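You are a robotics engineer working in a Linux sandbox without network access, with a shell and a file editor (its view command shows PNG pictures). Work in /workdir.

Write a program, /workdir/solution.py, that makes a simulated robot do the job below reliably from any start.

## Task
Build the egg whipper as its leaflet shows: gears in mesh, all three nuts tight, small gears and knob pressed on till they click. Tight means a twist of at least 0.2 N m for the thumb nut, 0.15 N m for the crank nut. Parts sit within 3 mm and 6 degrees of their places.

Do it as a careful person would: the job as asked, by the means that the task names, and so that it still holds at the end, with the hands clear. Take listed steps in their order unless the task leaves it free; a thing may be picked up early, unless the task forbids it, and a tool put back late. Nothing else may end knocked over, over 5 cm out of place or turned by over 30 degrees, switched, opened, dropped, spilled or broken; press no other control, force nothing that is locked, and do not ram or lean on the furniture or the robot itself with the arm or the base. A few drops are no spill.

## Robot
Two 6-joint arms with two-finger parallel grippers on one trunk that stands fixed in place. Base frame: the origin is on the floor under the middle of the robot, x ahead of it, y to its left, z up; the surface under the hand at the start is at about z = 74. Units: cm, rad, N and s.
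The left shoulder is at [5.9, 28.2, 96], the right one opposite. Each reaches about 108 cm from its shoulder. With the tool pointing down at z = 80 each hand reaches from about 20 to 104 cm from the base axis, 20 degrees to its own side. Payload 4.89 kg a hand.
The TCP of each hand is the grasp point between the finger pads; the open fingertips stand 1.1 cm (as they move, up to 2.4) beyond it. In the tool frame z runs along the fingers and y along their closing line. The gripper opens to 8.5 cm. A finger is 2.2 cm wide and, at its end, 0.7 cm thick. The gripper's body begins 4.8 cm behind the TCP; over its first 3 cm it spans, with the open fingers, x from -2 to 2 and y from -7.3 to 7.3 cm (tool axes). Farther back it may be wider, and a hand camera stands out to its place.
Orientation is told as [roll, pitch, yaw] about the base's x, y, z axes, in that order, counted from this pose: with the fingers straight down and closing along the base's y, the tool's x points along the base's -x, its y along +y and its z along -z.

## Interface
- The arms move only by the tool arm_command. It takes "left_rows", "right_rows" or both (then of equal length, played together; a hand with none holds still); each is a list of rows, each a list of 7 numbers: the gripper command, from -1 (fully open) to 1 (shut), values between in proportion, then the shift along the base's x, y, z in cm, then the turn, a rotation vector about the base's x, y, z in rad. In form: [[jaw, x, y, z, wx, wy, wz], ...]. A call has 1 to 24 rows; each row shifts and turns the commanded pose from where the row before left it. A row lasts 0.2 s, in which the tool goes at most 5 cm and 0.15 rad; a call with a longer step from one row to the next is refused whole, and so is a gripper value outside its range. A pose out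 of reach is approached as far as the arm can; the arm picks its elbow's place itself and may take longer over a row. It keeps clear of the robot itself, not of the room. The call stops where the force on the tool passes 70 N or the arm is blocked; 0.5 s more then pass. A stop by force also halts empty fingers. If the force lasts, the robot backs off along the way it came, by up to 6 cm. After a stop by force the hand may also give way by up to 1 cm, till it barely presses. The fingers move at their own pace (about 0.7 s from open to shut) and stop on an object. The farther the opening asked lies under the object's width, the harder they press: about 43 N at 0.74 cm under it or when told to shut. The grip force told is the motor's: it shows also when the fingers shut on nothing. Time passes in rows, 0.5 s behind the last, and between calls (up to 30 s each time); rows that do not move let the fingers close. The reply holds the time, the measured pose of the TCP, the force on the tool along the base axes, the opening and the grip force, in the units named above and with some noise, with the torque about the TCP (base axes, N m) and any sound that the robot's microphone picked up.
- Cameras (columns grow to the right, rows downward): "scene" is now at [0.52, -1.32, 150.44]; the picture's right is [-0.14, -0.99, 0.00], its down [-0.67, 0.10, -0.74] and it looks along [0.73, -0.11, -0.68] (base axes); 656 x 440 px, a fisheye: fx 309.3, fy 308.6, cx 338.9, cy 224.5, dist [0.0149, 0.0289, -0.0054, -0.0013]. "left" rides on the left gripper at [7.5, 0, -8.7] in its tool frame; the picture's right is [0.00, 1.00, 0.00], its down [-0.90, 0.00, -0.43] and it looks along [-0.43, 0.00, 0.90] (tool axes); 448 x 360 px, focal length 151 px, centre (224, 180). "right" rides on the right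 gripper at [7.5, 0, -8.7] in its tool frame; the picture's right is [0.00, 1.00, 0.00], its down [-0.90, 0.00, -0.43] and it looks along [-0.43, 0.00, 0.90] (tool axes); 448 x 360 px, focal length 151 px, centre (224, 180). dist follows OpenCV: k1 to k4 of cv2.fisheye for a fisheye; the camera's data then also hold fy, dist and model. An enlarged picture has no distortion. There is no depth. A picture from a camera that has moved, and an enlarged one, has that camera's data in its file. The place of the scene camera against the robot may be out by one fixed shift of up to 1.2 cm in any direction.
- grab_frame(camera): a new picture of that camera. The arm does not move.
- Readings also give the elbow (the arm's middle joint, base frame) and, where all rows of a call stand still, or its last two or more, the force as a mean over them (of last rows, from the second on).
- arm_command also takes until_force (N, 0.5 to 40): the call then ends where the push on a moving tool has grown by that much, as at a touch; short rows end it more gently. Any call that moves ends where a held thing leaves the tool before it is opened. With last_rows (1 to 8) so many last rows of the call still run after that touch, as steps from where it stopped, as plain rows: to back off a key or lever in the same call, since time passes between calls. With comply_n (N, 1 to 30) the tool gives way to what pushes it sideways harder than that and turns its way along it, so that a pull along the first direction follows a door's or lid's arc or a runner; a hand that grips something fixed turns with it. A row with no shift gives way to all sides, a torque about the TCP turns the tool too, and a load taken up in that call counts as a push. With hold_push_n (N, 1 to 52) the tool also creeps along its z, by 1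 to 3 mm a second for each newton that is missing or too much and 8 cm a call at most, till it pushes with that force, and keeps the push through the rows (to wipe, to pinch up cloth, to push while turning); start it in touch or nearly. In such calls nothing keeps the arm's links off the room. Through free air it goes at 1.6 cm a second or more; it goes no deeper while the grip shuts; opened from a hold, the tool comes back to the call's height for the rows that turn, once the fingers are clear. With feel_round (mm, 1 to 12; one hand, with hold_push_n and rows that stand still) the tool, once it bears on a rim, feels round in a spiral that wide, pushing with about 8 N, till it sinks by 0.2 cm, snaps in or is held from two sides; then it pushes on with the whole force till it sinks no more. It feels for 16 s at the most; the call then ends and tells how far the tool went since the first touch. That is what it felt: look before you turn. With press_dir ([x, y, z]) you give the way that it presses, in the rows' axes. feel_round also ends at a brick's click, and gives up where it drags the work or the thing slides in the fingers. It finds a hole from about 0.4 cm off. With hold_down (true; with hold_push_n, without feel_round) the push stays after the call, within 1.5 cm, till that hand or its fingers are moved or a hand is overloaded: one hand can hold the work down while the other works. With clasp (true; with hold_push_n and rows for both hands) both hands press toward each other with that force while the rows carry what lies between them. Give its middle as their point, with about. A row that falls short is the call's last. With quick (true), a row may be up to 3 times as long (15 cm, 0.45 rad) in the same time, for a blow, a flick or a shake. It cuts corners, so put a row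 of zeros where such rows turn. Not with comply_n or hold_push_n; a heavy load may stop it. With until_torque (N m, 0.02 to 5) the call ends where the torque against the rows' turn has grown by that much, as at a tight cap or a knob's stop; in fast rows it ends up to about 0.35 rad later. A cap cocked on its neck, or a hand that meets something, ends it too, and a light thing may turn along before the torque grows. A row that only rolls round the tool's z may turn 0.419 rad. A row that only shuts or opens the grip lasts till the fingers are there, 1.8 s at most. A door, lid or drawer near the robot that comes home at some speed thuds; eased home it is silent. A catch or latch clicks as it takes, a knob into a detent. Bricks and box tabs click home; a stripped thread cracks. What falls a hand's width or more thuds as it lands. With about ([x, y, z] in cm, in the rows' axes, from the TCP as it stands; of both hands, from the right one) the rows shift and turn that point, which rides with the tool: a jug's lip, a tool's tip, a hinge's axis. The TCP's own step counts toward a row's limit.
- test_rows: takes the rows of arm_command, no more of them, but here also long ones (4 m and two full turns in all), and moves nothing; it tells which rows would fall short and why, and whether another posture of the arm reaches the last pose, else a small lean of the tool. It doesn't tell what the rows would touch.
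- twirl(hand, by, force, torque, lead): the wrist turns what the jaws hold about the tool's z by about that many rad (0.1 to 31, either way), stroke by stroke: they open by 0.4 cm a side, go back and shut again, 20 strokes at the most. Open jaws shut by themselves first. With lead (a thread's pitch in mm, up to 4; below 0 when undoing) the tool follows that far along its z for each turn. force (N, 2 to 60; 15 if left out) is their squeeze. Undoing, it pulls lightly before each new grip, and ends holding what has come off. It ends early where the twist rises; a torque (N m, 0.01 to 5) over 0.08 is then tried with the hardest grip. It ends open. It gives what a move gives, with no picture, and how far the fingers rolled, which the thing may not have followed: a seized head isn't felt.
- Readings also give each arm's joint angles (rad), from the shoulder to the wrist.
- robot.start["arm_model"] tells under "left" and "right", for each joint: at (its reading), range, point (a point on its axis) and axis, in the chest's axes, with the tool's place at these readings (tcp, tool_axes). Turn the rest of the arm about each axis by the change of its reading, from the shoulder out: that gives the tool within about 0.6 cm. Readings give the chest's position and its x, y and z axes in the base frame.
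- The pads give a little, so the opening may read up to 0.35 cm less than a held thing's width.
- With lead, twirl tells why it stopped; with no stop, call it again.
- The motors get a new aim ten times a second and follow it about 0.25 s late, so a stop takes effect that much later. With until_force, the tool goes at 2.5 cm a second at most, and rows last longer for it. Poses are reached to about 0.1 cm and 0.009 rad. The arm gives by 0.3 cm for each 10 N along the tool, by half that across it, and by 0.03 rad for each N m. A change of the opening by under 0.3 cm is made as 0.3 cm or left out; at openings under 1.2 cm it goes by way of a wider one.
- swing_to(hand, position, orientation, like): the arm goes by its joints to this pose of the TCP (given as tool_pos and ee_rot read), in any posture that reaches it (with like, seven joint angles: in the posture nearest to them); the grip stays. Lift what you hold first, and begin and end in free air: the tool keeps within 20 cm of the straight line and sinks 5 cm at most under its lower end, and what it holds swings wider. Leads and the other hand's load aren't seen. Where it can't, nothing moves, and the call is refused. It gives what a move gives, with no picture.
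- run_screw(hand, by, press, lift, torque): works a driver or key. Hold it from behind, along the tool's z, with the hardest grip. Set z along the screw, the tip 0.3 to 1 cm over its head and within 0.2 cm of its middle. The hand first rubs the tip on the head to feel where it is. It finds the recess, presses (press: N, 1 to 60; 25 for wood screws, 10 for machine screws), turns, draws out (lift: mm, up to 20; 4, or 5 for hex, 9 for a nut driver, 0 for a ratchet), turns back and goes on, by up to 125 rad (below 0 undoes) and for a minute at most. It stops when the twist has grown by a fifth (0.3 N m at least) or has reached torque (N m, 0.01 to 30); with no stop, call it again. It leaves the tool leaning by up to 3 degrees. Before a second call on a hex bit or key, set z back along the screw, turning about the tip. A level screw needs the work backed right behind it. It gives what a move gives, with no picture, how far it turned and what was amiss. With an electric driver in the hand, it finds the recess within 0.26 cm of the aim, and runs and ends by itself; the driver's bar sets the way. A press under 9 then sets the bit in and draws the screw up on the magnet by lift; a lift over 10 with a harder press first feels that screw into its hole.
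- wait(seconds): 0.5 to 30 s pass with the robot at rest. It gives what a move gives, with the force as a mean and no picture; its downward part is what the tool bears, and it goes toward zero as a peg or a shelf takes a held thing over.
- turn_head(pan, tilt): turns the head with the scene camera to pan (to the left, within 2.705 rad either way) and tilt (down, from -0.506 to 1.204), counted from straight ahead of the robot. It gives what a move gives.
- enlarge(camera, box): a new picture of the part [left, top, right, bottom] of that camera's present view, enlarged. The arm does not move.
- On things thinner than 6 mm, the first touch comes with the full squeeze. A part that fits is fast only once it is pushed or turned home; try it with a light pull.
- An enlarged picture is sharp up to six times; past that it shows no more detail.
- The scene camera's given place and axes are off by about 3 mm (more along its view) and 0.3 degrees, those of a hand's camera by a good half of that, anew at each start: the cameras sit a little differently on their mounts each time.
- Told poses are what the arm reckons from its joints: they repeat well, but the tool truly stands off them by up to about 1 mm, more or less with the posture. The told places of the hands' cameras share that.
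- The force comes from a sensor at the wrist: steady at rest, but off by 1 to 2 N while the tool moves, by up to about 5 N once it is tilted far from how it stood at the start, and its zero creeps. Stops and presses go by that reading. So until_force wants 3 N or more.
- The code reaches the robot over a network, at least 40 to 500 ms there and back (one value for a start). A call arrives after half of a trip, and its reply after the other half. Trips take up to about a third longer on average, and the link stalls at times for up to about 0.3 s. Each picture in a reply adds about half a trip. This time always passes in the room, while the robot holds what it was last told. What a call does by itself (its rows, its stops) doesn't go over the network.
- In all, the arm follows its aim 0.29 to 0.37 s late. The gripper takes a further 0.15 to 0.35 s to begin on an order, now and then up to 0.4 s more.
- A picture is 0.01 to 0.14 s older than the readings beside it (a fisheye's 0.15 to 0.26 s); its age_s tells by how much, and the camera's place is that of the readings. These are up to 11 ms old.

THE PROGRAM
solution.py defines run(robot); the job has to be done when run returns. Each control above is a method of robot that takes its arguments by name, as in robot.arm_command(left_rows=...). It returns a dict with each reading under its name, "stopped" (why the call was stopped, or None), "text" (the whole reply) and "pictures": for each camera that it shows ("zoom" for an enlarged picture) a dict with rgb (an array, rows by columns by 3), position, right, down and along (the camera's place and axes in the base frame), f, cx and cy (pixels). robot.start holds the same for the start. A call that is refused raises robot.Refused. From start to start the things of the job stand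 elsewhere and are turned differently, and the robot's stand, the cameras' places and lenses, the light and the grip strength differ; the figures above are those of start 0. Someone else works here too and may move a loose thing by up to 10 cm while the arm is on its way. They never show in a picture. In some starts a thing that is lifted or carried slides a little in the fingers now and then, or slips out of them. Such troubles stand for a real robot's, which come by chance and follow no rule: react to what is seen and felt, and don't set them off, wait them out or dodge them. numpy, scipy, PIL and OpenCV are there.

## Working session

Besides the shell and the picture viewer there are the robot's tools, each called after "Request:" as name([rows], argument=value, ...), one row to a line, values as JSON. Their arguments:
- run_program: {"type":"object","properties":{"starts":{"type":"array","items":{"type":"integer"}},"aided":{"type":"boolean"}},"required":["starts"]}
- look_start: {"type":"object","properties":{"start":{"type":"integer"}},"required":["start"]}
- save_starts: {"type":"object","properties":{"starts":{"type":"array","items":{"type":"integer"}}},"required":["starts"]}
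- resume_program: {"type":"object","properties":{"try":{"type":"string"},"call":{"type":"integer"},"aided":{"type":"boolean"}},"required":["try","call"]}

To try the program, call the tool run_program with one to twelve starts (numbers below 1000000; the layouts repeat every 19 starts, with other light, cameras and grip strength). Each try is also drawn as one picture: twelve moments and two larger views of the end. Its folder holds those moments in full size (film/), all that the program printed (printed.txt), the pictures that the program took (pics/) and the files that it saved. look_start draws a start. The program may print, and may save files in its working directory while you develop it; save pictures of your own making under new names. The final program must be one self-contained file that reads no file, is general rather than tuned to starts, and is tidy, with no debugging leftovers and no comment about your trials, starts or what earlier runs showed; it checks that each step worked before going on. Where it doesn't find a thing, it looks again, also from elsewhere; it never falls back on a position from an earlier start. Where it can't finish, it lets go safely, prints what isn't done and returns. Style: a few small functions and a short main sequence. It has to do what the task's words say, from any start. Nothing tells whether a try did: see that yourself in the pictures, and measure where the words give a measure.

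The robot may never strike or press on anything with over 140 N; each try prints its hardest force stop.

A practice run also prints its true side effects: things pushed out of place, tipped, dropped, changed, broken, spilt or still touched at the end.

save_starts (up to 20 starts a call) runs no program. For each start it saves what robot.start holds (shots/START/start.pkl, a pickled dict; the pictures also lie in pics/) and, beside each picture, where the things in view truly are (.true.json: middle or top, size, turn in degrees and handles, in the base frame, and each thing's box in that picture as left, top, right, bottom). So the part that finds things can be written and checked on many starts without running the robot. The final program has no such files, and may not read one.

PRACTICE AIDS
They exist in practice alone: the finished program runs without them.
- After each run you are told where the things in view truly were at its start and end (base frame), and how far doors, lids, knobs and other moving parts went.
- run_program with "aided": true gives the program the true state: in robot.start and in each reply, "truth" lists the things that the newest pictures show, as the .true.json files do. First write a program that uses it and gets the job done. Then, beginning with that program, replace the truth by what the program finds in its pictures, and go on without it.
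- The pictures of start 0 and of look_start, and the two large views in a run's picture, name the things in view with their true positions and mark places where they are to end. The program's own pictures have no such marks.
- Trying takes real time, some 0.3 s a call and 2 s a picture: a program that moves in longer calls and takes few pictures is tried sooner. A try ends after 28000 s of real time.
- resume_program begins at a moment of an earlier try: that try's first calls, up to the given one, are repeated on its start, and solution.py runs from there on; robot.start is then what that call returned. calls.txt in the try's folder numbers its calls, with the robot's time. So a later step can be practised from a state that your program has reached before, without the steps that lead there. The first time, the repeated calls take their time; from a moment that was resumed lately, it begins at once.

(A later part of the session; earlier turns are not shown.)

Request:
run_program(starts=[1,4,7,9,13,16], aided=true)

```text
start 1: the program ran to its end; ended at 1143 s after 696 calls; force stops 0; side effects: none; picture: runs/040_start1/film.png
truly, at the start (base frame, cm): whipper base middle [52.9, -2.2, 81.2], turned 73.0 degrees; whipper bowl middle [62.7, -34.3, 77.8], turned 94.0 degrees; gear deck middle [77.1, 41.5, 75.2], turned -29.0 degrees; bridge plate middle [74.7, 18.4, 75.8], turned -91.0 degrees; beater middle [60.0, -18.4, 78.2], turned 110.0 degrees; beater middle [85.0, -24.7, 78.2], turned 165.0 degrees; large gear middle [74.6, -2.4, 78.5], turned 92.0 degrees; spacer sleeve middle [36.2, 6.3, 75.3], turned 83.0 degrees; spacer sleeve middle [38.8, 22.8, 75.3], turned -74.0 degrees; crank arm middle [88.3, 19.6, 75.2], turned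 170.0 degrees; funnel middle [88.9, -40.5, 77.3], turned -63.0 degrees; yolk strainer middle [90.2, -52.4, 74.9], turned 96.0 degrees; small gear middle [51.5, -23.5, 74.8], turned -7.0 degrees; small gear middle [69.2, -15.0, 74.8], turned -176.0 degrees; thumb nut middle [58.4, 30.8, 74.8], turned -15.0 degrees; thumb nut middle [45.5, 23.9, 74.8], turned -144.0 degrees
truly, at the end (base frame, cm): whipper base middle [52.9, -2.2, 81.2], turned 73.0 degrees; whipper bowl middle [52.2, -2.0, 79.4], turned 107.0 degrees; gear deck middle [52.4, -2.0, 84.5], turned 73.0 degrees; bridge plate middle [55.2, -3.3, 86.5], turned -107.0 degrees; beater middle [53.6, -4.6, 81.5], turned 112.0 degrees; beater middle [54.8, -0.6, 81.5], turned -162.0 degrees; large gear middle [48.1, -4.4, 88.3], turned 75.0 degrees; spacer sleeve middle [49.8, -9.8, 85.1], turned 75.0 degrees; spacer sleeve middle [54.7, 5.8, 85.1], turned -71.0 degrees; crank arm middle [88.3, 19.6, 75.2], turned 170.0 degrees; funnel middle [88.9, -40.5, 77.3], turned -63.0 degrees; yolk strainer middle [90.2, -52.4, 74.9], turned 96.0 degrees; small gear middle [53.6, -4.6, 85.3], turned -1.0 degrees; small gear middle [54.9, -0.6, 85.3], turned -165.0 degrees; thumb nut middle [58.4, 30.8, 74.8], turned -15.0 degrees; thumb nut middle [45.5, 23.9, 74.8], turned -144.0 degrees
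Not done: the bridge is not mounted, the thumb nut is not mounted, the thumb nut is not mounted, the crank is not mounted, the crank nut is not mounted, the knob is not mounted, the funnel is not mounted, the strainer is not mounted.

start 4: the program ran to its end; ended at 1140 s after 709 calls; force stops 0; side effects: none; picture: runs/040_start4/film.png
truly, at the start (base frame, cm): whipper base middle [51.7, 1.6, 81.2], turned 148.0 degrees; whipper bowl middle [55.6, -21.2, 77.8], turned -82.0 degrees; gear deck middle [50.2, 26.1, 76.6], turned -26.0 degrees; bridge plate middle [69.6, 23.8, 75.8], turned -93.0 degrees; beater middle [88.0, -27.4, 78.2], turned 46.0 degrees; beater middle [62.8, -35.6, 78.2], turned -136.0 degrees; large gear middle [76.7, -6.4, 78.5], turned 121.0 degrees; spacer sleeve middle [86.2, 33.8, 75.3], turned 54.0 degrees; spacer sleeve middle [79.2, 23.2, 75.3], turned 44.0 degrees; crank arm middle [74.7, 4.4, 75.2], turned 180.0 degrees; funnel middle [72.4, -33.7, 80.1], turned -93.0 degrees; yolk strainer middle [82.8, -38.5, 74.9], turned -166.0 degrees; small gear middle [38.7, -24.7, 74.8], turned 24.0 degrees; small gear middle [91.0, -41.3, 74.8], turned -74.0 degrees; thumb nut middle [80.6, 43.8, 74.8], turned 143.0 degrees; thumb nut middle [62.8, 42.2, 74.8], turned -177.0 degrees
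truly, at the end (base frame, cm): whipper base middle [51.7, 1.6, 81.2], turned 148.0 degrees; whipper bowl middle [51.4, 1.1, 79.4], turned -24.0 degrees; gear deck middle [51.3, 1.0, 84.5], turned 148.0 degrees; bridge plate middle [69.6, 23.8, 75.8], turned -93.0 degrees; beater middle [54.2, 1.5, 81.6], turned 40.0 degrees; beater middle [50.6, 3.9, 81.6], turned -140.0 degrees; large gear middle [52.5, -3.8, 88.3], turned 93.0 degrees; spacer sleeve middle [58.2, -3.2, 85.1], turned 58.0 degrees; spacer sleeve middle [58.5, 8.6, 74.9], turned -18.0 degrees; crank arm middle [38.0, -13.5, 75.2], turned 180.0 degrees; funnel middle [72.4, -33.7, 80.1], turned -93.0 degrees; yolk strainer middle [82.8, -38.5, 74.9], turned -166.0 degrees; small gear middle [54.2, 1.5, 85.4], turned 29.0 degrees; small gear middle [50.6, 3.9, 85.4], turned -49.0 degrees; thumb nut middle [80.6, 43.8, 74.8], turned 143.0 degrees; thumb nut middle [62.8, 42.2, 74.8], turned -177.0 degrees
Not done: the sleeve is not mounted, the bridge is not mounted, the thumb nut is not mounted, the thumb nut is not mounted, the crank is not mounted, the crank nut is not mounted, the knob is not mounted, the funnel is not mounted, the strainer is not mounted.

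start 7: the program ran to its end; ended at 2453 s after 1353 calls; force stops 0; side effects: none; picture: runs/040_start7/film.png
truly, at the start (base frame, cm): whipper base middle [52.5, -5.0, 81.2], turned -172.0 degrees; whipper bowl middle [46.7, -23.9, 77.8], turned 18.0 degrees; gear deck middle [38.1, 23.9, 76.0], turned 78.0 degrees; bridge plate middle [64.7, 21.3, 75.8], turned -96.0 degrees; beater middle [83.6, -30.7, 78.2], turned 99.0 degrees; beater middle [37.0, -37.6, 78.2], turned -140.0 degrees; large gear middle [73.6, -9.2, 78.5], turned 13.0 degrees; spacer sleeve middle [47.1, 38.1, 75.3], turned -176.0 degrees; spacer sleeve middle [71.9, 32.7, 75.3], turned -27.0 degrees; crank arm middle [67.1, 3.2, 75.2], turned 82.0 degrees; funnel middle [79.7, -48.6, 77.3], turned 151.0 degrees; yolk strainer middle [93.6, -43.3, 74.9], turned -134.0 degrees; small gear middle [64.2, -24.3, 74.8], turned -6.0 degrees; small gear middle [61.9, -41.4, 74.8], turned 144.0 degrees; thumb nut middle [79.4, 29.4, 74.8], turned -37.0 degrees; thumb nut middle [46.0, 46.4, 74.8], turned -1.0 degrees
truly, at the end (base frame, cm): whipper base middle [52.5, -5.0, 81.2], turned -172.0 degrees; whipper bowl middle [52.5, -5.7, 79.4], turned 0.0 degrees; gear deck middle [52.6, -5.7, 84.5], turned -172.0 degrees; bridge plate middle [52.8, -7.4, 86.8], turned -172.0 degrees; beater middle [54.4, -3.3, 81.5], turned 115.0 degrees; large gear middle [56.5, -8.5, 88.3], turned 39.0 degrees; spacer sleeve middle [60.7, -4.4, 85.1], turned -179.0 degrees; spacer sleeve middle [44.5, -6.7, 85.1], turned 23.0 degrees; crank arm middle [54.4, -10.3, 91.5], turned -141.0 degrees; funnel middle [79.7, -48.6, 77.3], turned 151.0 degrees; yolk strainer middle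 [93.6, -43.3, 74.9], turned -134.0 degrees; small gear middle [54.4, -3.3, 85.4], turned 7.0 degrees; small gear middle [50.2, -4.0, 85.4], turned 122.0 degrees; thumb nut middle [44.4, -6.7, 88.0], turned -90.0 degrees; thumb nut middle [60.7, -4.4, 88.0], turned -35.0 degrees; crank nut middle [37.6, 8.0, 75.3], turned -55.0 degrees
Not done: the crank nut is not mounted, the knob is not mounted, the funnel is not mounted, the strainer is not mounted.

start 9: the program ran to its end; ended at 1970 s after 1136 calls; force stops 0; side effects: none; picture: runs/040_start9/film.png
truly, at the start (base frame, cm): whipper base middle [59.4, -4.1, 81.2], turned -94.0 degrees; whipper bowl middle [46.4, -24.0, 77.8], turned -99.0 degrees; gear deck middle [43.1, 35.4, 75.2], turned 91.0 degrees; bridge plate middle [75.5, 20.7, 75.8], turned -84.0 degrees; beater middle [58.3, -24.4, 78.2], turned 122.0 degrees; beater middle [86.8, -42.7, 78.2], turned -118.0 degrees; large gear middle [75.1, -4.5, 78.5], turned -104.0 degrees; spacer sleeve middle [67.1, 38.3, 75.3], turned 139.0 degrees; spacer sleeve middle [41.4, 2.3, 75.3], turned -105.0 degrees; crank arm middle [76.3, 5.1, 75.2], turned -161.0 degrees; funnel middle [63.0, -32.4, 77.3], turned -100.0 degrees; yolk strainer middle [79.0, -48.6, 74.9], turned -90.0 degrees; small gear middle [42.0, -36.2, 74.8], turned -105.0 degrees; small gear middle [94.7, -34.9, 74.8], turned 160.0 degrees; thumb nut middle [45.0, 22.4, 74.8], turned 167.0 degrees; thumb nut middle [61.8, 43.4, 74.8], turned 6.0 degrees
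truly, at the end (base frame, cm): whipper base middle [59.4, -4.1, 81.2], turned -94.0 degrees; whipper bowl middle [59.9, -4.2, 79.4], turned -86.0 degrees; gear deck middle [60.1, -4.2, 84.5], turned -94.0 degrees; bridge plate middle [61.9, -4.3, 86.8], turned -94.0 degrees; beater middle [58.0, -6.1, 81.5], turned 107.0 degrees; beater middle [58.3, -1.9, 81.5], turned -89.0 degrees; large gear middle [63.8, -0.9, 88.3], turned -177.0 degrees; spacer sleeve middle [60.7, 4.0, 85.1], turned 135.0 degrees; spacer sleeve middle [59.4, -12.4, 85.1], turned 101.0 degrees; crank arm middle [63.2, 1.7, 92.0], turned 103.0 degrees; funnel middle [69.2, -28.3, 77.3], turned 130.0 degrees; yolk strainer middle [79.0, -48.6, 74.9], turned -90.0 degrees; small gear middle [58.0, -6.1, 85.4], turned -107.0 degrees; small gear middle [58.3, -1.9, 85.4], turned -180.0 degrees; thumb nut middle [59.5, -12.4, 88.0], turned 157.0 degrees; thumb nut middle [60.7, 4.0, 88.0], turned 3.0 degrees
Not done: the funnel is not mounted, the strainer is not mounted.

start 13: the program ran to its end; ended at 2362 s after 1343 calls; force stops 0; side effects: none; picture: runs/040_start13/film.png
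truly, at the start (base frame, cm): whipper base middle [52.0, -2.4, 81.2], turned 173.0 degrees; whipper bowl middle [63.6, -30.6, 77.8], turned -75.0 degrees; gear deck middle [62.7, 18.9, 76.6], turned -88.0 degrees; bridge plate middle [75.8, 19.4, 75.8], turned -88.0 degrees; beater middle [52.5, -15.7, 78.2], turned -44.0 degrees; beater middle [87.2, -54.8, 78.2], turned 1.0 degrees; large gear middle [73.5, -4.5, 78.5], turned 104.0 degrees; spacer sleeve middle [40.4, 25.1, 75.3], turned 117.0 degrees; spacer sleeve middle [52.4, 14.7, 75.3], turned -93.0 degrees; crank arm middle [65.3, 31.9, 75.2], turned -178.0 degrees; funnel middle [96.2, -32.3, 77.3], turned 74.0 degrees; yolk strainer middle [96.7, -45.7, 74.9], turned 126.0 degrees; small gear middle [49.0, -42.0, 74.8], turned -108.0 degrees; small gear middle [45.1, -27.2, 74.8], turned -104.0 degrees; thumb nut middle [49.0, 43.4, 74.8], turned -64.0 degrees; thumb nut middle [45.4, 13.7, 74.8], turned -89.0 degrees
truly, at the end (base frame, cm): whipper base middle [52.0, -2.4, 81.2], turned 173.0 degrees; whipper bowl middle [51.8, -2.9, 79.4], turned -83.0 degrees; gear deck middle [52.0, -3.0, 84.5], turned 173.0 degrees; bridge plate middle [51.8, -4.8, 86.8], turned 173.0 degrees; beater middle [54.4, -1.3, 81.5], turned 25.0 degrees; beater middle [50.2, -0.8, 81.5], turned -88.0 degrees; large gear middle [55.1, -6.8, 88.3], turned -70.0 degrees; spacer sleeve middle [60.1, -4.0, 85.1], turned 112.0 degrees; spacer sleeve middle [43.8, -2.0, 85.1], turned -98.0 degrees; crank arm middle [57.6, -6.1, 92.0], turned 16.0 degrees; funnel middle [48.2, -5.5, 86.1], turned -20.0 degrees; yolk strainer middle [48.3, -5.6, 89.4], turned 119.0 degrees; small gear middle [50.2, -0.8, 85.4], turned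 -174.0 degrees; small gear middle [54.4, -1.3, 85.4], turned -29.0 degrees; thumb nut middle [60.1, -4.0, 88.0], turned 22.0 degrees; thumb nut middle [43.8, -2.0, 88.0], turned -113.0 degrees
The egg whipper is built.

start 16: the program ran to its end; ended at 2338 s after 1360 calls; force stops 0; side effects: none; picture: runs/040_start16/film.png
truly, at the start (base frame, cm): whipper base middle [67.6, -6.0, 81.2], turned -87.0 degrees; whipper bowl middle [64.5, -29.6, 77.8], turned -96.0 degrees; gear deck middle [54.1, 13.7, 76.5], turned -178.0 degrees; bridge plate middle [74.5, 17.1, 75.8], turned -93.0 degrees; beater middle [53.4, -20.3, 78.2], turned 6.0 degrees; beater middle [42.2, -28.2, 78.2], turned -126.0 degrees; large gear middle [50.2, -10.8, 78.5], turned 17.0 degrees; spacer sleeve middle [83.8, 23.9, 75.3], turned -60.0 degrees; spacer sleeve middle [73.3, 43.9, 75.3], turned 133.0 degrees; crank arm middle [85.7, 2.4, 75.2], turned -105.0 degrees; funnel middle [91.1, -31.7, 77.3], turned 123.0 degrees; yolk strainer middle [91.8, -46.0, 74.9], turned 52.0 degrees; small gear middle [46.8, -41.8, 74.8], turned -15.0 degrees; small gear middle [61.7, -41.7, 74.8], turned 93.0 degrees; thumb nut middle [70.0, 31.7, 74.8], turned 159.0 degrees; thumb nut middle [85.9, 35.1, 74.8], turned 120.0 degrees
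truly, at the end (base frame, cm): whipper base middle [67.6, -6.0, 81.2], turned -87.0 degrees; whipper bowl middle [68.2, -6.0, 79.4], turned -63.0 degrees; gear deck middle [68.3, -6.0, 84.5], turned -87.0 degrees; bridge plate middle [70.1, -5.9, 86.8], turned -87.0 degrees; beater middle [66.5, -8.2, 81.5], turned 142.0 degrees; beater middle [66.1, -4.0, 81.5], turned 78.0 degrees; large gear middle [71.5, -2.3, 88.3], turned -168.0 degrees; spacer sleeve middle [67.7, 2.2, 85.1], turned -65.0 degrees; spacer sleeve middle [68.7, -14.1, 85.1], turned 137.0 degrees; crank arm middle [70.8, 0.2, 92.0], turned 105.0 degrees; funnel middle [71.5, -9.2, 86.1], turned 128.0 degrees; yolk strainer middle [71.5, -9.2, 89.4], turned 53.0 degrees; small gear middle [66.5, -8.2, 85.4], turned 173.0 degrees; small gear middle [66.1, -4.0, 85.4], turned -54.0 degrees; thumb nut middle [68.7, -14.2, 88.0], turned 120.0 degrees; thumb nut middle [67.8, 2.2, 88.0], turned 82.0 degrees
The egg whipper is built.
```

```bash
cd /workdir; ls; ls runs | tail -12; wc -l src/*.py
```

```text
cache
pics
runs
shots
solution.py
src
start0
tools
039_start0
039_start12
039_start17
039_start3
039_start5
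039_start8
040_start1
040_start13
040_start16
040_start4
040_start7
040_start9
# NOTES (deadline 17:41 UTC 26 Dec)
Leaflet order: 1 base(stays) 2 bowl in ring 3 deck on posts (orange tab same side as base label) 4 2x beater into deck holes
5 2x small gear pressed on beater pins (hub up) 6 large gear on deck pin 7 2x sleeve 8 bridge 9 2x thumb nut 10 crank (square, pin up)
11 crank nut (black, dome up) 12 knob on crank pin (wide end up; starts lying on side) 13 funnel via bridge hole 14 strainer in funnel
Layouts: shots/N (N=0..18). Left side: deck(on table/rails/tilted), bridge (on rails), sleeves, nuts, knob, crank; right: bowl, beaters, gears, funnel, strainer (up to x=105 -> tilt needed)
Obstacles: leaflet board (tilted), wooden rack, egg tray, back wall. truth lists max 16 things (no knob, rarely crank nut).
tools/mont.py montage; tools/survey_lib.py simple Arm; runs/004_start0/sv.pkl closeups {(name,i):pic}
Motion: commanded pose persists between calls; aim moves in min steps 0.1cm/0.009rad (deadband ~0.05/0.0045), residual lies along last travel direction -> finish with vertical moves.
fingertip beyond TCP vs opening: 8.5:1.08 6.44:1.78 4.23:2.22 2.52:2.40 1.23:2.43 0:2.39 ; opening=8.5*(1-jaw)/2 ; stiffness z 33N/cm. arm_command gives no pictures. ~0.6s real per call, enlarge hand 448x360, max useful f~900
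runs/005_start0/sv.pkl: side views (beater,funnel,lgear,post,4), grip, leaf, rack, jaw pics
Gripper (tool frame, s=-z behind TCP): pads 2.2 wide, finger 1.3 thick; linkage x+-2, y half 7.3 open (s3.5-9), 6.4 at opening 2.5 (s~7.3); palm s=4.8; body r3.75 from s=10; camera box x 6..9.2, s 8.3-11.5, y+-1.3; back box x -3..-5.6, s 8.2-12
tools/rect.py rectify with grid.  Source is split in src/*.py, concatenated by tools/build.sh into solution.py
## measured geometry (cm). W frame: x along posts, label/tab at -y
base: slab 10.5x7.2 (half) r3 top z1.2; ring ro6.02 ri~5.55 z~1.85; posts x=+-8.2 shoulder r.8 z9.2, post r.4 top z14.4 r.3 (thread from 13.2); label half 3x.6 y-7.8 z.66
deck: half 9.7x6.6 r3, thick~.5; post holes r.455; beater holes (+-2.1,-2) r1.54; funnel hole (3.5,3) r.85; pin (-3.55,3.41) h1.6 r.5 top r.32; tab half 3x.27 y-6.13 h2.0
bridge: half 9.7x2.87 r1.2 centre y1.865 thick .8 (on rails z1.4); post holes r.5; shaft hole r.925; funnel hole r.85
sleeve r.9 (top .85) hole .455 h2.7; nut r1.4(top1.35) hole .42 h1.5; cnut 12-gon r1.25 h1.6 top r.8 (cyl to 1.1)
sgear body r1.62 z1.0, hub r.87 z1.6, hole .42, 12 teeth tip 2.38; lgear body r3.03 z1.6, hub r1.1 z2.2, 20 teeth tip 3.78 (teeth at 0 deg = square face normal), shaft r.8 to z7 (top r.68), square half .45 to 7.9, thread r.3 to 9.07 (top r.22)
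crank: square hole half .49 at origin, bar x -1..6.45 half w .98 thick 1, pin x5.55 r.4 top z2.45 r.27. leaflet crank direction ~195deg in W
knob: r1.15 z0..1.6, r1.3 at 2.4, 1.15 at 3.1, top 3.35; hole at z=0 end. beater: collar r1.78 z6.5-7.3, boss r1.48, pin r.39 top 8.5, whisk r1.25 (in rack +0.8)
funnel rim r2.71/2.45 z5.5-6.6, stem r.7 to z4.2 (in rack +2.8); strainer rim r2.71/2.45 h1.8; bowl rim r6.25-6.32 z7.55
leaflet 42x30 board, top edge z~100.5, 14.5 behind foot; wall ~20 behind leaflet foot; rack top 20.3x5 z81.3 holes -5.85(r1.68),0(r1.68),+6.3(r1.02), feet 8.2x1.6 at +-9.15; eggs r2.2 top~81
   29 src/00_head.py
  129 src/10_geometry.py
  226 src/20_parts.py
  322 src/30_vision.py
  176 src/40_arm.py
  146 src/50_bench.py
  232 src/55_finding.py
  241 src/60_hands.py
  299 src/70_steps.py
 1800 total
```

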